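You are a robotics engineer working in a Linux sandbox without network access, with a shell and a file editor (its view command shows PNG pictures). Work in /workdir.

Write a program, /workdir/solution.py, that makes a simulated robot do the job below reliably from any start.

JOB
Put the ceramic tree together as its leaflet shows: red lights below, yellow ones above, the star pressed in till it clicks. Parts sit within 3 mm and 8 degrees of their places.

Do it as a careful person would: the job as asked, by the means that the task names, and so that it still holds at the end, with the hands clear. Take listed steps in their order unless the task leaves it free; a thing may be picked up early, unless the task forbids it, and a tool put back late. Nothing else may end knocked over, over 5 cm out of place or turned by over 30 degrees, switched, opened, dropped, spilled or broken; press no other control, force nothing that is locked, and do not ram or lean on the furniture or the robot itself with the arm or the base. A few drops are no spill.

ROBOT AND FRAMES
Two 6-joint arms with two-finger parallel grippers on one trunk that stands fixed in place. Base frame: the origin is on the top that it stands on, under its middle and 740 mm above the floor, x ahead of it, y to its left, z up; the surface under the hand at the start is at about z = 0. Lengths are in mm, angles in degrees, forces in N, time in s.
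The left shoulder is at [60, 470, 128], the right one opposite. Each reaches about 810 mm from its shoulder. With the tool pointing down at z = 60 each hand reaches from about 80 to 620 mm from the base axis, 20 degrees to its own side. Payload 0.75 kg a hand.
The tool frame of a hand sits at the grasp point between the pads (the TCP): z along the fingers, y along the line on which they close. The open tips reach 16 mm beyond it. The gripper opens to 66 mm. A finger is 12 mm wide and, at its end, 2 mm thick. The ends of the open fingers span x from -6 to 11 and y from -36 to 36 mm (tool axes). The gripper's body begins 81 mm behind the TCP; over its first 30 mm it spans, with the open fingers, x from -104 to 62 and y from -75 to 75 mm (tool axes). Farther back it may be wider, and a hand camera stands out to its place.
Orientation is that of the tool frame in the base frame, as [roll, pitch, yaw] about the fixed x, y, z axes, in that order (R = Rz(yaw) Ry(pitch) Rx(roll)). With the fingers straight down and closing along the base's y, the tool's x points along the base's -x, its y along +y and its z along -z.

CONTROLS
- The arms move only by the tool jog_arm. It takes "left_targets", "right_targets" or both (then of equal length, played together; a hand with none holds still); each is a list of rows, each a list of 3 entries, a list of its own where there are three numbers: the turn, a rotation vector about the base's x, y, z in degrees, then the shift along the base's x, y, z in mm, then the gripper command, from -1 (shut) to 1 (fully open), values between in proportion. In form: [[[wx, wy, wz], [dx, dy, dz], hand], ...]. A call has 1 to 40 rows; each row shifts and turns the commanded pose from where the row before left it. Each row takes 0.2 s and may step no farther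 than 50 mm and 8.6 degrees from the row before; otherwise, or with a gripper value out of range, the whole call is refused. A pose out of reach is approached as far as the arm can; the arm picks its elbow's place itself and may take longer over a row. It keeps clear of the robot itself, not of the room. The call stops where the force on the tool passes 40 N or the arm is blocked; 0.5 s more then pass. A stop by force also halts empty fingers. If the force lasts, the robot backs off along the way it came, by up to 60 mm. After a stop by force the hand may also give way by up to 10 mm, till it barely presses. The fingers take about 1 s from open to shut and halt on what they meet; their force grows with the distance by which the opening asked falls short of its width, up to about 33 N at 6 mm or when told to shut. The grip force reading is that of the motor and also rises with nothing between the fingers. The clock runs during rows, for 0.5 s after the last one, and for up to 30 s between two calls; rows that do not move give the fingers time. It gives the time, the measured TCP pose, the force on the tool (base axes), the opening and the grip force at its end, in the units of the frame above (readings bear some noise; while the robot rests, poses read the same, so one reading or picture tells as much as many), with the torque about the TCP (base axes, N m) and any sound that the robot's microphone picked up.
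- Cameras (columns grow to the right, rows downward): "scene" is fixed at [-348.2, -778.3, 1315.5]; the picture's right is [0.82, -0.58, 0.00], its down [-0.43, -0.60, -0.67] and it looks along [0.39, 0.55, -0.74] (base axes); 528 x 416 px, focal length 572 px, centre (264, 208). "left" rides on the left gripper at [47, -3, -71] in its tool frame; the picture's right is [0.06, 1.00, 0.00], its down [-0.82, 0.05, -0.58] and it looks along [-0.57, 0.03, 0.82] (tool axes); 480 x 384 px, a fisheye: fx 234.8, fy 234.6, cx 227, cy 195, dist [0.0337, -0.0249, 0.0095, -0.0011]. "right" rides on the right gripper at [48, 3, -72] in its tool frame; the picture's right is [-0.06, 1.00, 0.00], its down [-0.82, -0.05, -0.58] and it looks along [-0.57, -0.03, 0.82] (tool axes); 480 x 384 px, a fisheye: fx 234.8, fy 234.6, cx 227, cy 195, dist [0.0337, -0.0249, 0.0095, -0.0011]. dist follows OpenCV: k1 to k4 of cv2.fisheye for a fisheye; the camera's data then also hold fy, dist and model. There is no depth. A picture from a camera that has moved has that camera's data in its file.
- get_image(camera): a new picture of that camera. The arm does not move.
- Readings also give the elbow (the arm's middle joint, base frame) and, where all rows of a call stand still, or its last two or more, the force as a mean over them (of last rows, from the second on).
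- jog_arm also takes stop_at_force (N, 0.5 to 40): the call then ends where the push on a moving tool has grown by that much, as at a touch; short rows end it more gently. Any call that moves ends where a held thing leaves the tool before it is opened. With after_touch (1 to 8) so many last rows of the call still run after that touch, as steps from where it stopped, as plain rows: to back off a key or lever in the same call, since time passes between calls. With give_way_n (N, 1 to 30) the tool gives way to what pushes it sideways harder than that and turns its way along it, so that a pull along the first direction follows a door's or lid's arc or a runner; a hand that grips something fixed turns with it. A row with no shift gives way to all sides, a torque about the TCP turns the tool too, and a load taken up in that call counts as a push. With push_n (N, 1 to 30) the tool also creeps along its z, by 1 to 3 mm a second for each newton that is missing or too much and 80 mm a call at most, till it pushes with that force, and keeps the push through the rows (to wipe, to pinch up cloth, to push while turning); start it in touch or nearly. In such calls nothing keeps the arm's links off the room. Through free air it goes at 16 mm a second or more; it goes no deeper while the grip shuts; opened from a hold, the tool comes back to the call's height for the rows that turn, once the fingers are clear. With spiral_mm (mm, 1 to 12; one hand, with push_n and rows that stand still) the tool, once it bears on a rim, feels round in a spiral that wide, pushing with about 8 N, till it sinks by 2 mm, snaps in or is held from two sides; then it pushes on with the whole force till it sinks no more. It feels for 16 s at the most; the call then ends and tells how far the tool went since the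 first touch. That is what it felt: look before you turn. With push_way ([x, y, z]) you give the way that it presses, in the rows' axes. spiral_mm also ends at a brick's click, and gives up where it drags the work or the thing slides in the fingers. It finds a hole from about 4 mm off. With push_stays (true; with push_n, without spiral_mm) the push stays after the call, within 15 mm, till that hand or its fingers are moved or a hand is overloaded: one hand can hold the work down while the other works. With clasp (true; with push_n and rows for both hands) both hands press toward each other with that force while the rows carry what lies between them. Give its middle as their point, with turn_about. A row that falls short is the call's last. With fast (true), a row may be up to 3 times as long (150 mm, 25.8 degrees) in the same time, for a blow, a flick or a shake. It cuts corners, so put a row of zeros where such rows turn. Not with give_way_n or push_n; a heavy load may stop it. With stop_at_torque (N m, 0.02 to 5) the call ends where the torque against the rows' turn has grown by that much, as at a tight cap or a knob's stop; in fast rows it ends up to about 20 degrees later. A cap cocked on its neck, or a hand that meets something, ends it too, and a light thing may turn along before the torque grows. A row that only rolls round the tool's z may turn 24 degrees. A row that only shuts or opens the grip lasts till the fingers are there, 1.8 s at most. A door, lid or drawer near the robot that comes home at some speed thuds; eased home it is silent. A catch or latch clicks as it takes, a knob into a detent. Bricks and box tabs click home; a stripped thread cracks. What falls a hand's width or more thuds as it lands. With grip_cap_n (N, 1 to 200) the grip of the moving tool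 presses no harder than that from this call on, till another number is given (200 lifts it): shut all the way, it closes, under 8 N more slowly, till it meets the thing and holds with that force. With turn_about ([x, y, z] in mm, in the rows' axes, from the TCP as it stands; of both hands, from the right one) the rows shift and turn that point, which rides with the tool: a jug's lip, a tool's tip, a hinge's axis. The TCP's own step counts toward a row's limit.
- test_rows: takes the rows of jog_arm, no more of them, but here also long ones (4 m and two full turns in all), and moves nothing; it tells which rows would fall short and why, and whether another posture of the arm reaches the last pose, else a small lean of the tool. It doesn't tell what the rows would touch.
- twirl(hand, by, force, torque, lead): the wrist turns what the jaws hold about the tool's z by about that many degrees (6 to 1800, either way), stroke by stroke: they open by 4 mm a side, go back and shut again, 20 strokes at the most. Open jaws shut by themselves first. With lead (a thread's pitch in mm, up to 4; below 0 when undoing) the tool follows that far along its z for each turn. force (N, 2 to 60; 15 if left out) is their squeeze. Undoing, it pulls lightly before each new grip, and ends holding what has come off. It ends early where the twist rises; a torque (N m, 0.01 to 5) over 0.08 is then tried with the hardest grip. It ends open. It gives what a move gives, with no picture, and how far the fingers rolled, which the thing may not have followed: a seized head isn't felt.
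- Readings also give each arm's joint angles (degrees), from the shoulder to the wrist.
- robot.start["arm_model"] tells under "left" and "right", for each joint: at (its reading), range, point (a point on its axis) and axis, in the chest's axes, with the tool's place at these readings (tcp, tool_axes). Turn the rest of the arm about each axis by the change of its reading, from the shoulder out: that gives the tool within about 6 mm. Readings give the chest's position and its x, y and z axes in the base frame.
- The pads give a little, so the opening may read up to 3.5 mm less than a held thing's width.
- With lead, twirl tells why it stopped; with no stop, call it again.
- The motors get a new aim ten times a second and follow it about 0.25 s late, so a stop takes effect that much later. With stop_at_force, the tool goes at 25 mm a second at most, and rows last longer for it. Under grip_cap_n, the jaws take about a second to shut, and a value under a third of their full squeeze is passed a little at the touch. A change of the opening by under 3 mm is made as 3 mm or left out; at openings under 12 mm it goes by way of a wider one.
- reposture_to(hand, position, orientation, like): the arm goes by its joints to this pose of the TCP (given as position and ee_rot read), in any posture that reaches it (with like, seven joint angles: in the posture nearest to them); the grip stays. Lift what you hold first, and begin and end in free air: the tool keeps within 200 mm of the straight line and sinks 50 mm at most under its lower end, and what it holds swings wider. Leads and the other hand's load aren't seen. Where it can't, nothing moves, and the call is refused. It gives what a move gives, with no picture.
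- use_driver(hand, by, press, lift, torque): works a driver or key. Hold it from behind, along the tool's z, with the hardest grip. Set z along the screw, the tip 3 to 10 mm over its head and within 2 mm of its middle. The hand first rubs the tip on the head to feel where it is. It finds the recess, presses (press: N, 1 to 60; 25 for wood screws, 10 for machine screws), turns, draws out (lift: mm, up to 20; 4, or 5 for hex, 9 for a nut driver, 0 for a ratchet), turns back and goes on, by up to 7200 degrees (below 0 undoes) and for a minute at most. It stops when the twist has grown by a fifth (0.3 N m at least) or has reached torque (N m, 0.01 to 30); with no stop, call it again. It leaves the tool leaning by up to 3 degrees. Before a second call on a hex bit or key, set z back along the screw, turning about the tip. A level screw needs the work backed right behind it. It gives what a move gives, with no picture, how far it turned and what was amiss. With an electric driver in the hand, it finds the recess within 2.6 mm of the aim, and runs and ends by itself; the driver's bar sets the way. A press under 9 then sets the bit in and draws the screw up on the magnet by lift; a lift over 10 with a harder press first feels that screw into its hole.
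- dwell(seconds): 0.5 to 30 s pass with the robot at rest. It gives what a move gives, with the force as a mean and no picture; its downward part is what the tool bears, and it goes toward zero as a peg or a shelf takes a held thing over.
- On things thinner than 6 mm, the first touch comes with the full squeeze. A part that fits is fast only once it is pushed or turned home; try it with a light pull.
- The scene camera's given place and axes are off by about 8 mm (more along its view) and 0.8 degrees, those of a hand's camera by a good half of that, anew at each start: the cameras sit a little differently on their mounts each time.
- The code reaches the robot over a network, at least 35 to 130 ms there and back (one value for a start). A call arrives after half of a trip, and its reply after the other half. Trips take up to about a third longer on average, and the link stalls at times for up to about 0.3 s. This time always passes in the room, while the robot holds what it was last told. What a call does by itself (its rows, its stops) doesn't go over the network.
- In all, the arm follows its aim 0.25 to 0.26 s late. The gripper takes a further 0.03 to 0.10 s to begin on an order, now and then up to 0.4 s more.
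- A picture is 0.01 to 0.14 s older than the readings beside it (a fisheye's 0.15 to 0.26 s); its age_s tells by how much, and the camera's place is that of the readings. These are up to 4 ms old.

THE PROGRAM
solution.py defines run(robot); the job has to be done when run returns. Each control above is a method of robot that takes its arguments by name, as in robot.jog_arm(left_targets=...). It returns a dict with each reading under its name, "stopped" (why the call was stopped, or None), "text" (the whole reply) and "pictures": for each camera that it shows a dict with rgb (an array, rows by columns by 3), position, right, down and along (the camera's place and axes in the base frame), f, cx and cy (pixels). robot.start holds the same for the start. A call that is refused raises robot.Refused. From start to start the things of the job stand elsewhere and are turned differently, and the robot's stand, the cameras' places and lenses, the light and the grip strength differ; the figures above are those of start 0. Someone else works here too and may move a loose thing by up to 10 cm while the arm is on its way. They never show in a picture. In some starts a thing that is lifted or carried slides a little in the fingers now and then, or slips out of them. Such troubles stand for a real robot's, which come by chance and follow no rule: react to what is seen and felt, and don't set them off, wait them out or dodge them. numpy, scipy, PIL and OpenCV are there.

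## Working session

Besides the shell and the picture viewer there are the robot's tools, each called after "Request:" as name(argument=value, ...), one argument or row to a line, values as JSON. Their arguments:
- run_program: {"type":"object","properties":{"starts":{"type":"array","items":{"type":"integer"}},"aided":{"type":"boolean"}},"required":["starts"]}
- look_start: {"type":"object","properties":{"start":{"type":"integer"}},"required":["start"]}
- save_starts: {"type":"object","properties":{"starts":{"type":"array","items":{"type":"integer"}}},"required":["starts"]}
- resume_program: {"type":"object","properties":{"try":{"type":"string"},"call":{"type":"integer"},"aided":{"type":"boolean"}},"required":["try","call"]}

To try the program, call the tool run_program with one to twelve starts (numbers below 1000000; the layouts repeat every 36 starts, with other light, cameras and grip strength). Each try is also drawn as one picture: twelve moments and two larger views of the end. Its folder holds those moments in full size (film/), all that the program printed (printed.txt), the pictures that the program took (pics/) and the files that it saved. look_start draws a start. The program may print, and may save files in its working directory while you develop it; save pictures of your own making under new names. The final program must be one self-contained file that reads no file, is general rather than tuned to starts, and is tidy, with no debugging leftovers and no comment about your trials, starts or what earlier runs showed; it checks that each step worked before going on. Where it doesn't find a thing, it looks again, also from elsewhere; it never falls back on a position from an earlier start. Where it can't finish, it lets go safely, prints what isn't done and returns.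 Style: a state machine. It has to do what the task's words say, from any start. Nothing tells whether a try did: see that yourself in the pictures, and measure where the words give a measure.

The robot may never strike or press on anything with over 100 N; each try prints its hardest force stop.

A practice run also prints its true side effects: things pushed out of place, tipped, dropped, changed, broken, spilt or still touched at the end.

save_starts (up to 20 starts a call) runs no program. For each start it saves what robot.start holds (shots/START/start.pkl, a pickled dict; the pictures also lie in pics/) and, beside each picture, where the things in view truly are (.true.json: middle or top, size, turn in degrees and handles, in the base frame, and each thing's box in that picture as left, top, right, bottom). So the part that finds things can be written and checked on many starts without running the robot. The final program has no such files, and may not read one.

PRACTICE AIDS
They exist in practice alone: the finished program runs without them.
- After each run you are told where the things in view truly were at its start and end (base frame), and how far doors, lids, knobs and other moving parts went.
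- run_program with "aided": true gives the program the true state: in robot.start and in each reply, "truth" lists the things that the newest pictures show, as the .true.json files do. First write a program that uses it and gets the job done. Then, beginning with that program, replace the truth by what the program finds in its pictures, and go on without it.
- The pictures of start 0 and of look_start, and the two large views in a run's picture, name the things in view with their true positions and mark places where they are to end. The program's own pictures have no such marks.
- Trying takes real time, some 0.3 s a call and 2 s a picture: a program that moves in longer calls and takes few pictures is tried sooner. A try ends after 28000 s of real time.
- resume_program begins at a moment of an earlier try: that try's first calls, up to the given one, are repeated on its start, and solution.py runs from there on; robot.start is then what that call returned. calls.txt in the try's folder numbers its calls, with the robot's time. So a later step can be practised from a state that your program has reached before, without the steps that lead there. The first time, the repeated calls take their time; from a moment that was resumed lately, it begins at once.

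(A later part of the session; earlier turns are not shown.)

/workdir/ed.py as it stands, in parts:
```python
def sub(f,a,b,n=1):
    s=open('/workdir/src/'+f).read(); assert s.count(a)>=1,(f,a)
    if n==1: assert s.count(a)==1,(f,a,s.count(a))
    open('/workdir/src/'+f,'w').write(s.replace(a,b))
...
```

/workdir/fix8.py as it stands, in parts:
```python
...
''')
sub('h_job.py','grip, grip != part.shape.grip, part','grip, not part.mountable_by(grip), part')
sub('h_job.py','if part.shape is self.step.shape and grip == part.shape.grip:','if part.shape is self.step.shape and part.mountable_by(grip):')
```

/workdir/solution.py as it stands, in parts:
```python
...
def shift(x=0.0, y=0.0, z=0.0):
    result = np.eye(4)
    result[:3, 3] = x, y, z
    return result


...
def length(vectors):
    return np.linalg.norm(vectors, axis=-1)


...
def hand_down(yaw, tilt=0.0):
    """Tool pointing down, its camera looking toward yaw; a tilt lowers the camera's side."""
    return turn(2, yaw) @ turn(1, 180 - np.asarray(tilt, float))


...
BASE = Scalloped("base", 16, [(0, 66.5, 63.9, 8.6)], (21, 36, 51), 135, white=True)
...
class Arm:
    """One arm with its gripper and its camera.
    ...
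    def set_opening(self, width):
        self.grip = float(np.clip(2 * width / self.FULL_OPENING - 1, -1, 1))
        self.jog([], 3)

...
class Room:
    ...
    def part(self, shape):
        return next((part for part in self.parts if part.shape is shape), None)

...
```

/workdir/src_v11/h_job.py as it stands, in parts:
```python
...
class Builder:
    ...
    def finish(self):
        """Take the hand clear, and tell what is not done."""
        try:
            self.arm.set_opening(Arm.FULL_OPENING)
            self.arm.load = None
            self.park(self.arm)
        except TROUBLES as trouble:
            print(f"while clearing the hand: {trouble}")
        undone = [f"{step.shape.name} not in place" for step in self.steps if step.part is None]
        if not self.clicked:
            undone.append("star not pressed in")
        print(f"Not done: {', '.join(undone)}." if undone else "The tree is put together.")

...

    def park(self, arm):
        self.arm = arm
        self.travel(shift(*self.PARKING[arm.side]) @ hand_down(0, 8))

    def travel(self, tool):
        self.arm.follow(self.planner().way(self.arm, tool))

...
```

```bash
cd /workdir && python3 - <<'E'
from ed import *
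sub('h_job.py','''        """Take the hand clear, and tell what is not done."""
        try:
            self.arm.set_opening(Arm.FULL_OPENING)
            self.arm.load = None
            self.park(self.arm)
''','''        """Take the hand well clear of the tree, and tell what is not done."""
        base = self.room.part(BASE)
        over_tree = base is not None and length((base.middle - self.PARKING[self.arm.side])[:2]) < 170
        try:
            self.arm.set_opening(Arm.FULL_OPENING)
            self.arm.load = None
            self.park(self.arm, inward=350 * over_tree)
''')
sub('h_job.py','''    def park(self, arm):
        self.arm = arm
        self.travel(shift(*self.PARKING[arm.side]) @ hand_down(0, 8))
''','''    def park(self, arm, inward=0):
        self.arm, (x, y, z) = arm, self.PARKING[arm.side]
        self.travel(shift(x, y - np.sign(y) * inward, z) @ hand_down(0, 8))
''')
E
./fin.sh && awk 'length>120' solution.py; grep -n "def finish" -A18 solution.py; cat src/c_vision.py
```

```text
1892:    def finish(self):
1893-        """Take the hand well clear of the tree, and tell what is not done."""
1894-        base = self.room.part(BASE)
1895-        over_tree = base is not None and length((base.middle - self.PARKING[self.arm.side])[:2]) < 170
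1896-        try:
1897-            self.arm.set_opening(Arm.FULL_OPENING)
1898-            self.arm.load = None
1899-            self.park(self.arm, inward=350 * over_tree)
1900-        except TROUBLES as trouble:
1901-            print(f"while clearing the hand: {trouble}")
1902-        undone = [f"{step.shape.name} not in place" for step in self.steps if step.part is None]
1903-        if not self.clicked:
1904-            undone.append("star not pressed in")
1905-        print(f"Not done: {', '.join(undone)}." if undone else "The tree is put together.")
1906-
1907-    # ----- planning
1908-
1909-    @property
1910-    def carrier(self):


# ------------------------------------------------------------------------------------ vision

WOOD = np.array([1.0, 0.79, 0.58])


def sample(image, pixels):
    flat = np.asarray(pixels, np.float32).reshape(-1, np.shape(pixels)[-2], 2)
    values = cv2.remap(image, flat[..., 0], flat[..., 1], cv2.INTER_LINEAR, borderMode=cv2.BORDER_REPLICATE)
    return values.reshape(np.shape(pixels)[:-1] + image.shape[2:])


def blur(image, sigma):
    return cv2.GaussianBlur(image.astype(np.float32), (0, 0), sigma)


def disc(radius):
    return cv2.getStructuringElement(cv2.MORPH_ELLIPSE, (2 * radius + 1,) * 2)


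def grow(mask, pixels):
    return (cv2.dilate if pixels > 0 else cv2.erode)(mask.astype(np.uint8), disc(abs(pixels))) > 0


class Lens:
    """A hand camera's fisheye."""

    def __init__(self, picture):
        self.size = picture["rgb"].shape[:2]
        self.focal = np.array([picture["f"], picture["fy"]])
        self.centre = np.array([picture["cx"], picture["cy"]]) - 0.5
        self.terms = np.r_[picture["dist"][::-1], 1]
        self.pixels = np.stack(np.mgrid[:self.size[0], :self.size[1]][::-1], -1)
        self.dark_corners = length(self.pixels - self.centre) > 1.08 * picture["f"]

    def project(self, points):
        off_axis = length(points[..., :2]) + 1e-9
        angle = np.minimum(np.arctan2(off_axis, points[..., 2]), 1.5)
        scale = angle * np.polyval(self.terms, angle * angle) / off_axis
        return self.centre + self.focal * points[..., :2] * scale[..., None]

    def ray(self, pixels):
        flat = (np.asarray(pixels, float) - self.centre) / self.focal
        angle = reach = length(flat) + 1e-9
        for _ in range(6):
            angle = reach / np.polyval(self.terms, angle * angle)
        return np.concatenate([flat * (np.sin(angle) / reach)[..., None], np.cos(angle)[..., None]], -1)

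    def silhouette(self, shape, pose):
        """Mask of a shape whose pose is given in the camera's frame."""
        mask = np.zeros(self.size, np.uint8)
        for piece in shape.pieces:
            corners = np.round(self.project(carry(pose, piece)) * 8).astype(np.int32)
            cv2.fillConvexPoly(mask, cv2.convexHull(corners), 1, shift=3)
        return mask > 0

    def behind_fingers(self, mount, opening):
        """Mask of what the hand itself hides."""
        mask = self.dark_corners.astype(np.uint8)
        height, width = self.size
        mask[height - 45:] = 1
        lines = Fingers(opening).lines
        outline = np.concatenate([between(*line, 5) for line in lines[:3]])
        for mirror, border in ((1, width), (-1, 0)):
            edge = self.project(carry(inverse(mount), outline * [1, mirror, 1]))
            closing = [(border, edge[-1, 1] - 4), (border, height), (edge[0, 0], height)]
            cv2.fillPoly(mask, [np.round(np.r_[edge, closing]).astype(np.int32)], 1)
        return grow(mask, 2)

    def shows(self, pixels, mask):
        inside = ((pixels > 4) & (pixels < np.array(self.size[::-1]) - 5)).all(-1)
        return inside & (sample(mask.astype(np.float32), pixels) < 0.1)


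class View:
    """A hand camera's picture, with the arm's state at that moment."""

    def __init__(self, arm, raw):
        self.arm, self.lens, self.joints, self.opening, self.raw = arm, arm.lens, arm.joints, arm.opening, raw
        self.develop()

    def develop(self):
        """Balance the colours, and mask the hand and its load."""
        arm = self.arm
        self.rgb = (self.raw * arm.white_balance).astype(np.float32)
        red, green, blue = np.moveaxis(self.rgb, -1, 0)
        self.channels = {"dark": -red, "blue": blue.copy(), "white": 1.7 * blue - red,
                         "warm": red - 1.7 * blue, "ruddy": red - 1.27 * green}
        self.hand_mask = self.lens.behind_fingers(arm.mount, self.opening)
        self.mask = self.hand_mask | arm.behind_load()

    @property
    def tool(self):
        return self.arm.tool_at(self.joints)

    @property
    def camera(self):
        return self.tool @ self.arm.mount

    def project(self, points):
        return self.lens.project(carry(inverse(self.camera), points))

    def on_level(self, pixels, z):
        """Where the pixels' rays meet the level z."""
        camera = self.camera
        rays = self.lens.ray(pixels) @ camera[:3, :3].T
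        return camera[:3, 3] + rays * ((z - camera[2, 3]) / np.minimum(rays[..., 2], -0.05))[..., None]

    def shows(self, pixels):
        return self.lens.shows(pixels, self.mask)

    def silhouette(self, shape, pose):
        return self.lens.silhouette(shape, inverse(self.camera) @ pose)

    def colour(self, name):
        """Mask of the pixels that have this colour."""
        red, green, blue = np.moveaxis(blur(self.rgb, 0.8) + 4, -1, 0)
        return ~self.mask & {
            "green": lambda: (green > 1.15 * red) & (green > 1.18 * blue),
            "white": lambda: (blue > 0.71 * red) & (green < 1.12 * red) & (red > 85),
            "wood": lambda: (blue < 0.71 * red) & (blue > 0.36 * red) & (green < red) & (green > 0.55 * red),
            "table": lambda: (blue < 0.68 * red) & (blue > 0.46 * red) & (green < 0.9 * red) & (green > 0.735 * red),
            "timber": lambda: (blue < 0.6 * red) & (blue > 0.3 * red) & (green < 0.735 * red),
            "red": lambda: (green < 0.52 * red) & (red > 55),
            "yellow": lambda: (blue < 0.5 * green) & (blue < 0.36 * red) & (green > 0.52 * red) & (red > 55),
        }[name]()


def find_edges(view, shape, pixels, normals, reach):
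    """How far along their normals the shape's edges lie from the pixels, and which were found."""
    steps = np.arange(-reach - 5, reach + 5.01, 0.5)
    along = normals[:, ::-1] * [1, -1]
    image = view.channels[shape.channel]
    profiles = np.mean([sample(image, (pixels + along * aside)[:, None] + normals[:, None] * steps[:, None])
                        for aside in (-0.8, 0, 0.8)], 0)
    if shape.look == "ridge":
        response = -9 * gaussian_filter1d(profiles, 3, axis=1, order=2)
    else:
        response = -2 * gaussian_filter1d(profiles, 1.6, axis=1, order=1)
        if shape.look == "either":
            response = np.abs(response)
    if shape.channel == "dark":
        response = response * 75 / (25 - np.roll(profiles, 5, axis=1))
    before, here, after = response[:, :-2], response[:, 1:-1], response[:, 2:]
    steps = steps[1:-1]
    peaks = (here >= before) & (here > after) & (here > 6) & (np.abs(steps) <= reach)
    merit = np.where(peaks, here * np.exp(-(steps / reach / 1.3) ** 2), 0)
    best = np.arange(len(pixels)), merit.argmax(1)
    bend = np.minimum(before[best] - 2 * here[best] + after[best], -1e-6)
    return steps[best[1]] + 0.25 * (before[best] - after[best]) / bend, peaks[best]


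class Fit:
    """A shape fitted to the edges in one view or in several; the last one is the main view.

    `slack` says how far the guess may be off, along and about three axes through the shape's middle:
    the base's, turned by `axes`. `mask` is what counts as hidden, if not the hand and its load.
    `quality` is the share of the edges in sight that were found where the fitted pose has them.
    """

    def __init__(self, views, shape, guess, slack, reaches=(8, 5, 3, 2), mask=None, axes=np.eye(4)):
        views = views if isinstance(views, list) else [views]
        self.view, self.shape, self.mask = views[-1], shape, mask
        self.information = np.zeros((6, 6))
        cameras = [inverse(view.camera) for view in views]
        start = shift(*carry(guess, shape.middle)) @ axes
        back = inverse(start) @ guess
        step, weights = np.zeros(6), np.diag(1 / np.square(slack, dtype=float))
        probes = 0.01 * np.eye(7, 6, -1)

        def errors(steps):
            return np.concatenate([
                ((view.lens.project(carry(camera @ start @ nudge(steps) @ back, points)) - targets) * normals).sum(-1)
                for view, camera, (points, normals, targets) in zip(views, cameras, found)], -1)

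        for reach in reaches:
            found = [self.measure(view, camera @ start @ nudge(step) @ back, reach)
                     for view, camera in zip(views, cameras)]
            count = len(found[-1][0])
            if count < 10:
                break
            for _ in range(3):
                error, *probed = errors(step + probes)
                slopes = (probed - error) / 0.01
                trust = 1 / (1 + (error / (0.25 * reach)) ** 2) / (0.3 ** 2 * max(1, count / 20))
                self.information = slopes * trust @ slopes.T
                step = step - np.linalg.solve(self.information + weights, slopes * trust @ error + weights @ step)
        self.quality = (np.abs(errors(step)[-count:]) < 1.0).sum() / self.in_sight if count >= 10 else 0.0
        self.pose = start @ nudge(step) @ back
        self.in_camera = cameras[-1] @ self.pose
        own_axes = np.kron(np.eye(2), (nudge(step) @ back)[:3, :3])
        self.information = own_axes.T @ self.information @ own_axes

    def measure(self, view, pose, reach):
        """The shape's edge points that were found in the view, with their normals and their pixels."""
        points, tangents = self.shape.edges(inverse(pose)[:3, 3])
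        pixels = view.lens.project(carry(pose, points))
        along = unit(view.lens.project(carry(pose, points + 0.1 * tangents)) - pixels)
        normals = along[:, ::-1] * [1, -1]
        shown = view.lens.shows(pixels, view.mask if self.mask is None else self.mask)
        offsets, found = find_edges(view, self.shape, pixels, normals, reach)
        found &= shown
        self.in_sight, self.share_seen = shown.sum(), shown.mean()
        return points[found], normals[found], (pixels + normals * offsets[:, None])[found]


def best_of(fits):
    return max(fits, key=lambda fit: fit.quality, default=None)
```

Request:
run_program(
  starts=[312,313,314,315,316,317,318,319,320,321,322,323],
)

```text
start 312: the program ran to its end; ended at 944 s after 558 calls; force stops 0; side effects: none; picture: runs/044_start312/film.png
truly, at the start (base frame, mm): tree base middle [313.0, 174.0, 26.0], turned -114.0 degrees; large tree tier middle [372.0, 428.0, 33.0], turned 21.0 degrees; red peg light middle [433.0, 89.0, 19.0], turned -2.0 degrees; red peg light middle [155.0, 86.0, 19.0], turned -177.0 degrees; red peg light middle [390.0, -168.0, 19.0], turned -79.0 degrees; red peg light middle [387.0, -234.0, 19.0], turned 51.0 degrees; medium tree tier middle [455.0, -42.0, 31.0], turned -33.0 degrees; yellow peg light middle [497.0, 129.0, 19.0], turned -5.0 degrees; yellow peg light middle [162.0, 6.0, 19.0], turned -131.0 degrees; yellow peg light middle [103.0, -91.0, 19.0], turned 26.0 degrees; yellow peg light middle [185.0, 64.0, 19.0], turned 60.0 degrees; small tree tier middle [489.0, 233.0, 30.0], turned 24.0 degrees; star middle [108.0, 23.0, 6.0], turned -18.0 degrees; peg block middle [290.0, -125.0, 8.0], turned -90.0 degrees; tree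 leaflet middle [674.0, 80.0, 133.0], turned -90.0 degrees; long brown ray middle [379.0, -366.0, 14.0], turned 90.0 degrees
truly, at the end (base frame, mm): tree base middle [313.0, 174.0, 26.0], turned -114.0 degrees; large tree tier middle [313.0, 175.0, 69.0], turned -114.0 degrees; red peg light middle [241.0, 207.0, 72.0], turned 77.0 degrees; red peg light middle [344.0, 247.0, 72.0], turned -98.0 degrees; red peg light middle [282.0, 102.0, 72.0], turned -126.0 degrees; red peg light middle [385.0, 143.0, 72.0], turned -153.0 degrees; medium tree tier middle [313.0, 176.0, 117.0], turned -114.0 degrees; yellow peg light middle [332.0, 127.0, 122.0], turned 93.0 degrees; yellow peg light middle [293.0, 225.0, 122.0], turned -19.0 degrees; yellow peg light middle [264.0, 157.0, 122.0], turned 168.0 degrees; yellow peg light middle [362.0, 195.0, 122.0], turned -56.0 degrees; small tree tier middle [313.0, 176.0, 162.0], turned -114.0 degrees; star middle [313.0, 176.0, 211.0], turned 65.0 degrees; short teal ray middle [332.0, -380.0, 14.0], turned 88.0 degrees; long brown ray middle [285.0, -366.0, 14.0], turned 88.0 degrees; clock back middle [365.0, -630.0, 28.0], turned -90.0 degrees
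The tree is put together.

start 313: the program ran to its end; ended at 1113 s after 568 calls; force stops 0; side effects: none; picture: runs/044_start313/film.png
truly, at the start (base frame, mm): tree base middle [262.0, 217.0, 26.0], turned -100.0 degrees; large tree tier middle [308.0, 564.0, 33.0], turned 97.0 degrees; red peg light middle [190.0, 387.0, 19.0], turned -90.0 degrees; red peg light middle [335.0, 19.0, 19.0], turned -21.0 degrees; red peg light middle [318.0, -52.0, 19.0], turned 114.0 degrees; red peg light middle [407.0, -7.0, 19.0], turned 124.0 degrees; medium tree tier middle [433.0, 100.0, 31.0], turned 101.0 degrees; yellow peg light middle [303.0, 76.0, 19.0], turned -78.0 degrees; yellow peg light middle [101.0, -48.0, 19.0], turned 44.0 degrees; yellow peg light middle [370.0, 239.0, 19.0], turned 22.0 degrees; yellow peg light middle [261.0, -102.0, 19.0], turned 167.0 degrees; small tree tier middle [454.0, 347.0, 30.0], turned 174.0 degrees; star middle [128.0, -132.0, 6.0], turned 141.0 degrees; peg block middle [240.0, 25.0, 8.0], turned -90.0 degrees; long brown ray middle [329.0, -216.0, 14.0], turned 90.0 degrees; long brown ray middle [235.0, -216.0, 14.0], turned 88.0 degrees
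truly, at the end (base frame, mm): large tree tier middle [262.0, 216.0, 69.0], turned 170.0 degrees; red peg light middle [340.0, 203.0, 72.0], turned 112.0 degrees; red peg light middle [275.0, 294.0, 72.0], turned -119.0 degrees; red peg light middle [184.0, 229.0, 72.0], turned -144.0 degrees; red peg light middle [249.0, 139.0, 72.0], turned 124.0 degrees; medium tree tier middle [261.0, 216.0, 117.0], turned 171.0 degrees; yellow peg light middle [305.0, 247.0, 122.0], turned -42.0 degrees; yellow peg light middle [292.0, 173.0, 122.0], turned -178.0 degrees; yellow peg light middle [230.0, 259.0, 122.0], turned 133.0 degrees; yellow peg light middle [219.0, 185.0, 122.0], turned -59.0 degrees; small tree tier middle [261.0, 215.0, 162.0], turned 80.0 degrees; star middle [261.0, 215.0, 211.0], turned 79.0 degrees; clock back middle [315.0, -480.0, 28.0], turned -90.0 degrees; clock dial middle [395.0, -715.0, 7.0], turned -115.0 degrees; clock leaflet middle [624.0, -510.0, 133.0], turned -90.0 degrees; short teal ray middle [282.0, -230.0, 14.0], turned 88.0 degrees
large tier: the left arm stopped: stopped in row 5 (left hand): the held thing left the tool; the commanded pose is now the measured one
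the large tier has slipped out of the fingers
yellow light: the yellow light is not where it was
The tree is put together.

start 314: the program ran to its end; ended at 1151 s after 618 calls; force stops 0; side effects: none; picture: runs/044_start314/film.png
truly, at the start (base frame, mm): tree base middle [346.0, 71.0, 26.0], turned -86.0 degrees; large tree tier middle [266.0, 359.0, 33.0], turned -14.0 degrees; red peg light middle [209.0, -66.0, 19.0], turned 126.0 degrees; red peg light middle [191.0, 163.0, 19.0], turned 6.0 degrees; red peg light middle [199.0, 11.0, 19.0], turned -1.0 degrees; red peg light middle [268.0, -258.0, 19.0], turned -75.0 degrees; medium tree tier middle [440.0, -146.0, 31.0], turned -162.0 degrees; yellow peg light middle [384.0, 191.0, 19.0], turned 88.0 degrees; yellow peg light middle [435.0, 172.0, 19.0], turned -179.0 degrees; yellow peg light middle [265.0, 187.0, 19.0], turned 160.0 degrees; yellow peg light middle [497.0, 111.0, 19.0], turned -159.0 degrees; small tree tier middle [459.0, 268.0, 30.0], turned -154.0 degrees; star middle [136.0, 58.0, 6.0], turned 71.0 degrees; peg block middle [290.0, -125.0, 8.0], turned -90.0 degrees; long brown ray middle [286.0, -366.0, 14.0], turned 88.0 degrees; long brown ray middle [379.0, -366.0, 14.0], turned 90.0 degrees
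truly, at the end (base frame, mm): tree base middle [346.0, 71.0, 26.0], turned -86.0 degrees; large tree tier middle [346.0, 71.0, 69.0], turned -85.0 degrees; red peg light middle [267.0, 64.0, 72.0], turned -26.0 degrees; red peg light middle [339.0, 150.0, 72.0], turned -120.0 degrees; red peg light middle [425.0, 78.0, 72.0], turned 56.0 degrees; red peg light middle [352.0, -7.0, 72.0], turned -52.0 degrees; medium tree tier middle [345.0, 70.0, 117.0], turned -85.0 degrees; yellow peg light middle [311.0, 30.0, 122.0], turned -135.0 degrees; yellow peg light middle [386.0, 37.0, 122.0], turned 17.0 degrees; yellow peg light middle [305.0, 104.0, 122.0], turned -135.0 degrees; yellow peg light middle [379.0, 111.0, 122.0], turned 164.0 degrees; small tree tier middle [345.0, 70.0, 162.0], turned -175.0 degrees; star middle [345.0, 70.0, 211.0], turned 95.0 degrees; short teal ray middle [332.0, -380.0, 14.0], turned 88.0 degrees; long brown ray middle [286.0, -366.0, 14.0], turned 88.0 degrees; clock back middle [366.0, -630.0, 28.0], turned -90.0 degrees
red light: it has swung in the fingers
red light: it has swung in the fingers
red light: it has not stayed in its socket
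The tree is put together.

start 315: the program ran to its end; ended at 995 s after 528 calls; force stops 0; side effects: none; picture: runs/044_start315/film.png
truly, at the start (base frame, mm): tree base middle [198.0, 113.0, 26.0], turned -145.0 degrees; large tree tier middle [232.0, 330.0, 33.0], turned 167.0 degrees; red peg light middle [282.0, -244.0, 19.0], turned 152.0 degrees; red peg light middle [451.0, 139.0, 19.0], turned 148.0 degrees; red peg light middle [151.0, -30.0, 19.0], turned 133.0 degrees; red peg light middle [354.0, 160.0, 19.0], turned -96.0 degrees; medium tree tier middle [469.0, -92.0, 31.0], turned 23.0 degrees; yellow peg light middle [542.0, 131.0, 19.0], turned -62.0 degrees; yellow peg light middle [85.0, -85.0, 19.0], turned 35.0 degrees; yellow peg light middle [441.0, 17.0, 19.0], turned -150.0 degrees; yellow peg light middle [337.0, 36.0, 19.0], turned -55.0 degrees; small tree tier middle [505.0, 299.0, 30.0], turned 113.0 degrees; star middle [374.0, -60.0, 6.0], turned -115.0 degrees; peg block middle [299.0, -102.0, 8.0], turned -90.0 degrees; long brown ray middle [286.0, -366.0, 14.0], turned 88.0 degrees; long brown ray middle [379.0, -366.0, 14.0], turned 90.0 degrees
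truly, at the end (base frame, mm): large tree tier middle [198.0, 112.0, 69.0], turned -56.0 degrees; red peg light middle [242.0, 46.0, 72.0], turned 7.0 degrees; red peg light middle [153.0, 177.0, 72.0], turned 34.0 degrees; red peg light middle [263.0, 156.0, 72.0], turned 101.0 degrees; red peg light middle [133.0, 67.0, 72.0], turned -84.0 degrees; medium tree tier middle [198.0, 111.0, 117.0], turned 35.0 degrees; yellow peg light middle [207.0, 164.0, 122.0], turned -161.0 degrees; yellow peg light middle [145.0, 121.0, 122.0], turned 160.0 degrees; yellow peg light middle [188.0, 59.0, 122.0], turned -88.0 degrees; yellow peg light middle [250.0, 102.0, 122.0], turned -110.0 degrees; small tree tier middle [197.0, 111.0, 162.0], turned 125.0 degrees; star middle [197.0, 111.0, 211.0], turned 34.0 degrees; short teal ray middle [332.0, -380.0, 14.0], turned 88.0 degrees; long brown ray middle [286.0, -366.0, 14.0], turned 88.0 degrees; clock back middle [366.0, -630.0, 28.0], turned -90.0 degrees; long brown ray middle [379.0, -366.0, 14.0], turned 90.0 degrees
The tree is put together.

start 316: the program ran to its end; ended at 1140 s after 683 calls; force stops 0; side effects: none; picture: runs/044_start316/film.png
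truly, at the start (base frame, mm): tree base middle [319.0, 193.0, 26.0], turned 103.0 degrees; large tree tier middle [395.0, 459.0, 33.0], turned -86.0 degrees; red peg light middle [229.0, -104.0, 19.0], turned -20.0 degrees; red peg light middle [361.0, -160.0, 19.0], turned 14.0 degrees; red peg light middle [366.0, -218.0, 19.0], turned 67.0 degrees; red peg light middle [445.0, -21.0, 19.0], turned -57.0 degrees; medium tree tier middle [486.0, 80.0, 31.0], turned 80.0 degrees; yellow peg light middle [106.0, -73.0, 19.0], turned 69.0 degrees; yellow peg light middle [198.0, 233.0, 19.0], turned -40.0 degrees; yellow peg light middle [281.0, 54.0, 19.0], turned 83.0 degrees; yellow peg light middle [503.0, -24.0, 19.0], turned -134.0 degrees; small tree tier middle [471.0, 292.0, 30.0], turned 59.0 degrees; star middle [386.0, -34.0, 6.0], turned -14.0 degrees; peg block middle [290.0, -75.0, 8.0], turned -90.0 degrees; long brown ray middle [379.0, -316.0, 14.0], turned 90.0 degrees; long brown ray middle [285.0, -316.0, 14.0], turned 88.0 degrees
truly, at the end (base frame, mm): tree base middle [319.0, 193.0, 26.0], turned 103.0 degrees; large tree tier middle [319.0, 193.0, 69.0], turned -166.0 degrees; red peg light middle [396.0, 212.0, 72.0], turned -176.0 degrees; red peg light middle [301.0, 270.0, 72.0], turned 5.0 degrees; red peg light middle [243.0, 174.0, 72.0], turned 60.0 degrees; red peg light middle [338.0, 117.0, 72.0], turned 50.0 degrees; medium tree tier middle [319.0, 194.0, 117.0], turned 104.0 degrees; yellow peg light middle [274.0, 222.0, 122.0], turned 158.0 degrees; yellow peg light middle [292.0, 149.0, 122.0], turned 31.0 degrees; yellow peg light middle [364.0, 166.0, 122.0], turned 157.0 degrees; yellow peg light middle [346.0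, 239.0, 122.0], turned 157.0 degrees; small tree tier middle [319.0, 193.0, 162.0], turned 14.0 degrees; star middle [319.0, 193.0, 211.0], turned -166.0 degrees; clock back middle [365.0, -580.0, 28.0], turned -90.0 degrees; short teal ray middle [332.0, -330.0, 14.0], turned 88.0 degrees; long brown ray middle [285.0, -316.0, 14.0], turned 88.0 degrees
red light: the stem missed the socket
red light: the stem missed the socket
red light: the stem missed the socket
red light: the stem missed the socket
red light: the stem missed the socket
yellow light: the stem missed the socket
The tree is put together.

start 317: the program ran to its end; ended at 1049 s after 564 calls; force stops 0; side effects: none; picture: runs/044_start317/film.png
truly, at the start (base frame, mm): tree base middle [266.0, 290.0, 26.0], turned 80.0 degrees; large tree tier middle [402.0, 575.0, 33.0], turned -49.0 degrees; red peg light middle [193.0, -6.0, 19.0], turned -176.0 degrees; red peg light middle [519.0, 185.0, 19.0], turned 132.0 degrees; red peg light middle [141.0, 115.0, 19.0], turned 6.0 degrees; red peg light middle [208.0, 58.0, 19.0], turned -26.0 degrees; medium tree tier middle [465.0, 74.0, 31.0], turned -159.0 degrees; yellow peg light middle [463.0, 223.0, 19.0], turned -128.0 degrees; yellow peg light middle [268.0, 152.0, 19.0], turned 34.0 degrees; yellow peg light middle [320.0, 162.0, 19.0], turned 69.0 degrees; yellow peg light middle [387.0, -32.0, 19.0], turned 56.0 degrees; small tree tier middle [417.0, 349.0, 30.0], turned -15.0 degrees; star middle [443.0, -99.0, 6.0], turned 145.0 degrees; clock back middle [365.0, -480.0, 28.0], turned -90.0 degrees; clock leaflet middle [674.0, -510.0, 133.0], turned -90.0 degrees; short teal ray middle [426.0,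 -230.0, 14.0], turned 90.0 degrees
truly, at the end (base frame, mm): large tree tier middle [266.0, 290.0, 69.0], turned -101.0 degrees; red peg light middle [188.0, 305.0, 72.0], turned 13.0 degrees; red peg light middle [251.0, 212.0, 72.0], turned -173.0 degrees; red peg light middle [343.0, 274.0, 72.0], turned 118.0 degrees; red peg light middle [282.0, 367.0, 72.0], turned 69.0 degrees; medium tree tier middle [266.0, 290.0, 117.0], turned 169.0 degrees; yellow peg light middle [235.0, 334.0, 122.0], turned 98.0 degrees; yellow peg light middle [296.0, 246.0, 122.0], turned 52.0 degrees; yellow peg light middle [309.0, 320.0, 122.0], turned 10.0 degrees; small tree tier middle [265.0, 290.0, 162.0], turned -11.0 degrees; star middle [265.0, 290.0, 211.0], turned -11.0 degrees; clock back middle [365.0, -480.0, 28.0], turned -90.0 degrees; short teal ray middle [332.0, -230.0, 14.0], turned 88.0 degrees; clock dial middle [445.0, -715.0, 7.0], turned -115.0 degrees; long brown ray middle [285.0, -216.0, 14.0], turned 88.0 degrees; long brown ray middle [379.0, -216.0, 14.0], turned 90.0 degrees
yellow light: the yellow light is not where it was
The tree is put together.

start 318: the program ran to its end; ended at 1003 s after 523 calls; force stops 0; side effects: none; picture: runs/044_start318/film.png
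truly, at the start (base frame, mm): tree base middle [236.0, 205.0, 26.0], turned -133.0 degrees; large tree tier middle [311.0, 472.0, 33.0], turned -150.0 degrees; red peg light middle [157.0, 24.0, 19.0], turned -21.0 degrees; red peg light middle [408.0, -94.0, 19.0], turned 15.0 degrees; red peg light middle [161.0, 73.0, 19.0], turned -155.0 degrees; red peg light middle [336.0, 25.0, 19.0], turned 15.0 degrees; medium tree tier middle [438.0, 40.0, 31.0], turned -109.0 degrees; yellow peg light middle [379.0, 187.0, 19.0], turned 111.0 degrees; yellow peg light middle [266.0, 87.0, 19.0], turned -151.0 degrees; yellow peg light middle [410.0, -136.0, 19.0], turned -172.0 degrees; yellow peg light middle [501.0, 202.0, 19.0], turned -33.0 degrees; small tree tier middle [488.0, 281.0, 30.0], turned -29.0 degrees; star middle [187.0, -183.0, 6.0], turned -17.0 degrees; peg block middle [290.0, -25.0, 8.0], turned -90.0 degrees; long brown ray middle [286.0, -266.0, 14.0], turned 88.0 degrees; short teal ray middle [332.0, -280.0, 14.0], turned 88.0 degrees
truly, at the end (base frame, mm): large tree tier middle [236.0, 204.0, 69.0], turned 47.0 degrees; red peg light middle [294.0, 150.0, 72.0], turned -124.0 degrees; red peg light middle [182.0, 146.0, 72.0], turned 106.0 degrees; red peg light middle [290.0, 262.0, 72.0], turned 129.0 degrees; red peg light middle [179.0, 258.0, 72.0], turned -49.0 degrees; medium tree tier middle [236.0, 204.0, 117.0], turned -43.0 degrees; yellow peg light middle [183.0, 202.0, 122.0], turned -98.0 degrees; yellow peg light middle [234.0, 257.0, 122.0], turned 29.0 degrees; yellow peg light middle [289.0, 206.0, 122.0], turned 67.0 degrees; yellow peg light middle [237.0, 151.0, 122.0], turned -46.0 degrees; small tree tier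 middle [236.0, 205.0, 162.0], turned -134.0 degrees; star middle [236.0, 205.0, 211.0], turned 136.0 degrees; clock back middle [365.0, -530.0, 28.0], turned -90.0 degrees; short teal ray middle [332.0, -280.0, 14.0], turned 88.0 degrees; long brown ray middle [286.0, -266.0, 14.0], turned 88.0 degrees; long brown ray middle [379.0, -266.0, 14.0], turned 90.0 degrees
The tree is put together.

start 319: the program ran to its end; ended at 912 s after 525 calls; force stops 0; side effects: none; picture: runs/044_start319/film.png
truly, at the start (base frame, mm): tree base middle [377.0, 267.0, 26.0], turned -85.0 degrees; large tree tier middle [245.0, 630.0, 33.0], turned -9.0 degrees; red peg light middle [211.0, 61.0, 19.0], turned 155.0 degrees; red peg light middle [205.0, 6.0, 19.0], turned 75.0 degrees; red peg light middle [228.0, 220.0, 19.0], turned 111.0 degrees; medium tree tier middle [434.0, 55.0, 31.0], turned -113.0 degrees; yellow peg light middle [236.0, 301.0, 19.0], turned -38.0 degrees; yellow peg light middle [514.0, 198.0, 19.0], turned -22.0 degrees; yellow peg light middle [184.0, 363.0, 19.0], turned -141.0 degrees; small tree tier middle [422.0, 480.0, 30.0], turned 124.0 degrees; star middle [143.0, 231.0, 6.0], turned -117.0 degrees; clock back middle [365.0, -430.0, 28.0], turned -90.0 degrees; clock dial middle [445.0, -665.0, 7.0], turned -115.0 degrees; clock leaflet middle [674.0, -460.0, 133.0], turned -90.0 degrees; short teal ray middle [426.0, -180.0, 14.0], turned 90.0 degrees; short teal ray middle [332.0, -180.0, 14.0], turned 88.0 degrees
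truly, at the end (base frame, mm): tree base middle [377.0, 267.0, 26.0], turned -85.0 degrees; large tree tier middle [376.0, 268.0, 69.0], turned -175.0 degrees; red peg light middle [455.0, 275.0, 72.0], turned -168.0 degrees; red peg light middle [383.0, 189.0, 72.0], turned 175.0 degrees; red peg light middle [370.0, 346.0, 72.0], turned 38.0 degrees; red peg light middle [297.0, 261.0, 72.0], turned -96.0 degrees; medium tree tier middle [376.0, 268.0, 117.0], turned -175.0 degrees; yellow peg light middle [410.0, 309.0, 122.0], turned -179.0 degrees; yellow peg light middle [417.0, 234.0, 122.0], turned 22.0 degrees; yellow peg light middle [335.0, 302.0, 122.0], turned 92.0 degrees; small tree tier middle [376.0, 268.0, 162.0], turned 95.0 degrees; star middle [376.0, 268.0, 211.0], turned 5.0 degrees; clock back middle [365.0, -430.0, 28.0], turned -90.0 degrees; clock dial middle [445.0, -665.0, 7.0], turned -115.0 degrees; clock leaflet middle [674.0, -460.0, 133.0], turned -90.0 degrees; short teal ray middle [332.0, -180.0, 14.0], turned 88.0 degrees
The tree is put together.

start 320: the program ran to its end; ended at 959 s after 528 calls; force stops 0; side effects: none; picture: runs/044_start320/film.png
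truly, at the start (base frame, mm): tree base middle [263.0, 136.0, 26.0], turned 25.0 degrees; large tree tier middle [312.0, 468.0, 33.0], turned 100.0 degrees; red peg light middle [257.0, -207.0, 19.0], turned 51.0 degrees; red peg light middle [373.0, 135.0, 19.0], turned 171.0 degrees; red peg light middle [164.0, -163.0, 19.0], turned -175.0 degrees; red peg light middle [85.0, 100.0, 19.0], turned -99.0 degrees; medium tree tier middle [386.0, -47.0, 31.0], turned 75.0 degrees; yellow peg light middle [473.0, 182.0, 19.0], turned -33.0 degrees; yellow peg light middle [437.0, 136.0, 19.0], turned -1.0 degrees; yellow peg light middle [331.0, 316.0, 19.0], turned 167.0 degrees; yellow peg light middle [456.0, 70.0, 19.0], turned 102.0 degrees; small tree tier middle [452.0, 258.0, 30.0], turned -68.0 degrees; star middle [77.0, -195.0, 6.0], turned 73.0 degrees; peg block middle [240.0, -75.0, 8.0], turned -90.0 degrees; long brown ray middle [329.0, -316.0, 14.0], turned 90.0 degrees; tree leaflet middle [624.0, 130.0, 133.0], turned -90.0 degrees
truly, at the end (base frame, mm): tree base middle [263.0, 136.0, 26.0], turned 25.0 degrees; large tree tier middle [262.0, 136.0, 69.0], turned 23.0 degrees; red peg light middle [190.0, 105.0, 72.0], turned -50.0 degrees; red peg light middle [231.0, 208.0, 72.0], turned -89.0 degrees; red peg light middle [294.0, 63.0, 72.0], turned -73.0 degrees; medium tree tier middle [263.0, 136.0, 117.0], turned 23.0 degrees; yellow peg light middle [244.0, 86.0, 122.0], turned -32.0 degrees; yellow peg light middle [312.0, 116.0, 122.0], turned 95.0 degrees; yellow peg light middle [214.0, 156.0, 122.0], turned -94.0 degrees; small tree tier middle [263.0, 135.0, 162.0], turned -67.0 degrees; star middle [263.0, 135.0, 211.0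], turned -157.0 degrees; clock back middle [316.0, -580.0, 28.0], turned -90.0 degrees; short teal ray middle [282.0, -330.0, 14.0], turned 88.0 degrees; long brown ray middle [329.0, -316.0, 14.0], turned 90.0 degrees; short teal ray middle [376.0, -330.0, 14.0], turned 90.0 degrees; long brown ray middle [236.0, -316.0, 14.0], turned 88.0 degrees
The tree is put together.

start 321: the program ran to its end; ended at 1086 s after 623 calls; force stops 0; side effects: none; picture: runs/044_start321/film.png
truly, at the start (base frame, mm): tree base middle [393.0, 201.0, 26.0], turned 78.0 degrees; large tree tier middle [167.0, 258.0, 33.0], turned 110.0 degrees; red peg light middle [380.0, 96.0, 19.0], turned 54.0 degrees; red peg light middle [134.0, -138.0, 19.0], turned 114.0 degrees; red peg light middle [274.0, 1.0, 6.0], turned -5.0 degrees; red peg light middle [352.0, -179.0, 19.0], turned 31.0 degrees; medium tree tier middle [377.0, -18.0, 31.0], turned 8.0 degrees; yellow peg light middle [166.0, 18.0, 19.0], turned 20.0 degrees; yellow peg light middle [425.0, 85.0, 19.0], turned -123.0 degrees; yellow peg light middle [284.0, 121.0, 19.0], turned -160.0 degrees; yellow peg light middle [304.0, -133.0, 19.0], turned -35.0 degrees; small tree tier middle [355.0, 359.0, 30.0], turned -65.0 degrees; star middle [448.0, -133.0, 6.0], turned -102.0 degrees; peg block middle [234.0, -122.0, 8.0], turned -95.0 degrees; long brown ray middle [329.0, -316.0, 14.0], turned 90.0 degrees; ray rest middle [350.0, -325.0, 5.0], turned -90.0 degrees
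truly, at the end (base frame, mm): tree base middle [393.0, 201.0, 26.0], turned 78.0 degrees; large tree tier middle [393.0, 201.0, 69.0], turned 76.0 degrees; red peg light middle [375.0, 124.0, 72.0], turned 54.0 degrees; red peg light middle [469.0, 182.0, 72.0], turned 35.0 degrees; red peg light middle [411.0, 277.0, 72.0], turned 169.0 degrees; red peg light middle [316.0, 220.0, 72.0], turned -164.0 degrees; medium tree tier middle [393.0, 201.0, 117.0], turned 166.0 degrees; yellow peg light middle [348.0, 174.0, 122.0], turned -156.0 degrees; yellow peg light middle [366.0, 247.0, 122.0], turned 127.0 degrees; yellow peg light middle [420.0, 156.0, 122.0], turned 87.0 degrees; yellow peg light middle [438.0, 229.0, 122.0], turned -82.0 degrees; small tree tier middle [392.0, 201.0, 162.0], turned -104.0 degrees; star middle [392.0, 201.0, 211.0], turned 166.0 degrees; clock back middle [316.0, -580.0, 28.0], turned -90.0 degrees; short teal ray middle [282.0, -330.0, 14.0], turned 88.0 degrees; long brown ray middle [329.0, -316.0, 14.0], turned 90.0 degrees
red light: the stem missed the socket
red light: the stem missed the socket
yellow light: the stem missed the socket
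The tree is put together.

start 322: the program ran to its end; ended at 1058 s after 592 calls; force stops 0; side effects: none; picture: runs/044_start322/film.png
truly, at the start (base frame, mm): tree base middle [340.0, 114.0, 26.0], turned -90.0 degrees; large tree tier middle [264.0, 347.0, 33.0], turned 9.0 degrees; red peg light middle [436.0, -6.0, 19.0], turned -37.0 degrees; red peg light middle [186.0, 112.0, 19.0], turned -84.0 degrees; red peg light middle [221.0, 93.0, 19.0], turned -133.0 degrees; red peg light middle [567.0, -184.0, 19.0], turned -163.0 degrees; medium tree tier middle [452.0, -102.0, 31.0], turned -89.0 degrees; yellow peg light middle [177.0, -204.0, 19.0], turned 75.0 degrees; yellow peg light middle [462.0, 137.0, 19.0], turned 121.0 degrees; yellow peg light middle [465.0, -263.0, 19.0], turned 52.0 degrees; yellow peg light middle [361.0, -202.0, 6.0], turned 91.0 degrees; small tree tier middle [495.0, 286.0, 30.0], turned 56.0 degrees; star middle [124.0, -13.0, 6.0], turned -95.0 degrees; peg block middle [290.0, -125.0, 8.0], turned -90.0 degrees; long brown ray middle [285.0, -366.0, 14.0], turned 88.0 degrees; long brown ray middle [379.0, -366.0, 14.0], turned 90.0 degrees
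truly, at the end (base frame, mm): tree base middle [340.0, 113.0, 26.0], turned -90.0 degrees; large tree tier middle [340.0, 113.0, 69.0], turned 0.0 degrees; red peg light middle [339.0, 192.0, 72.0], turned -67.0 degrees; red peg light middle [419.0, 113.0, 72.0], turned -55.0 degrees; red peg light middle [340.0, 34.0, 72.0], turned -45.0 degrees; red peg light middle [261.0, 113.0, 72.0], turned -158.0 degrees; medium tree tier middle [340.0, 114.0, 117.0], turned 0.0 degrees; yellow peg light middle [378.0, 76.0, 122.0], turned 106.0 degrees; yellow peg light middle [303.0, 151.0, 122.0], turned -147.0 degrees; yellow peg light middle [377.0, 152.0, 122.0], turned -32.0 degrees; yellow peg light middle [302.0, 76.0, 122.0], turned -160.0 degrees; small tree tier middle [339.0, 114.0, 162.0], turned -90.0 degrees; star middle [339.0, 114.0, 211.0], turned 0.0 degrees; short teal ray middle [332.0, -380.0, 14.0], turned 88.0 degrees; long brown ray middle [285.0, -366.0, 14.0], turned 88.0 degrees; clock back middle [365.0, -630.0, 28.0], turned -90.0 degrees
The tree is put together.

start 323: the program ran to its end; ended at 1194 s after 659 calls; force stops 0; side effects: none; picture: runs/044_start323/film.png
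truly, at the start (base frame, mm): tree base middle [297.0, 126.0, 26.0], turned -101.0 degrees; large tree tier middle [264.0, 351.0, 33.0], turned 56.0 degrees; red peg light middle [252.0, 8.0, 19.0], turned -87.0 degrees; red peg light middle [399.0, 141.0, 19.0], turned -33.0 degrees; red peg light middle [414.0, 41.0, 19.0], turned 67.0 degrees; red peg light middle [427.0, -229.0, 19.0], turned -93.0 degrees; medium tree tier middle [464.0, -110.0, 31.0], turned 89.0 degrees; yellow peg light middle [379.0, -263.0, 19.0], turned -37.0 degrees; yellow peg light middle [166.0, -212.0, 19.0], turned 94.0 degrees; yellow peg light middle [446.0, 177.0, 19.0], turned 104.0 degrees; yellow peg light middle [166.0, -136.0, 19.0], turned -156.0 degrees; small tree tier middle [464.0, 268.0, 30.0], turned 153.0 degrees; star middle [351.0, -133.0, 6.0], turned 134.0 degrees; peg block middle [290.0, -125.0, 8.0], turned -90.0 degrees; long brown ray middle [379.0, -366.0, 14.0], turned 90.0 degrees; long brown ray middle [286.0, -366.0, 14.0], turned 88.0 degrees
truly, at the end (base frame, mm): tree base middle [297.0, 126.0, 26.0], turned -101.0 degrees; large tree tier middle [297.0, 126.0, 69.0], turned -9.0 degrees; red peg light middle [309.0, 203.0, 72.0], turned 102.0 degrees; red peg light middle [375.0, 113.0, 72.0], turned -76.0 degrees; red peg light middle [285.0, 47.0, 72.0], turned 57.0 degrees; red peg light middle [219.0, 138.0, 72.0], turned 138.0 degrees; medium tree tier middle [297.0, 126.0, 117.0], turned 171.0 degrees; yellow peg light middle [339.0, 157.0, 122.0], turned -8.0 degrees; yellow peg light middle [254.0, 94.0, 122.0], turned 131.0 degrees; yellow peg light middle [328.0, 83.0, 122.0], turned -41.0 degrees; yellow peg light middle [265.0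, 168.0, 122.0], turned -87.0 degrees; small tree tier middle [296.0, 126.0, 162.0], turned 171.0 degrees; star middle [296.0, 126.0, 211.0], turned 171.0 degrees; short teal ray middle [332.0, -380.0, 14.0], turned 88.0 degrees; long brown ray middle [286.0, -366.0, 14.0], turned 88.0 degrees; clock back middle [366.0, -630.0, 28.0], turned -90.0 degrees
red light: the stem missed the socket
star: it has swung in the fingers
The tree is put together.
```

```bash
cd /workdir && cat > endw.py <<'E'
import sys,glob,cv2,numpy as np
rows=[]
for d in sys.argv[1:]:
    P=sorted(glob.glob(f'runs/{d}/pics/*.png'),key=lambda p:int(p.split('/')[-1].split('_')[0]))
    t=[]
    for p in P[-4:]:
        im=cv2.imread(p); cv2.putText(im,d[-3:]+' '+p.split('/')[-1][:3],(5,25),0,0.8,(0,0,255),2); t.append(im)
    rows.append(np.hstack(t))
cv2.imwrite('tmp/a.png',np.vstack(rows))
E
python3 endw.py 044_start317 044_start319 044_start320
```

```text
(no output)
```

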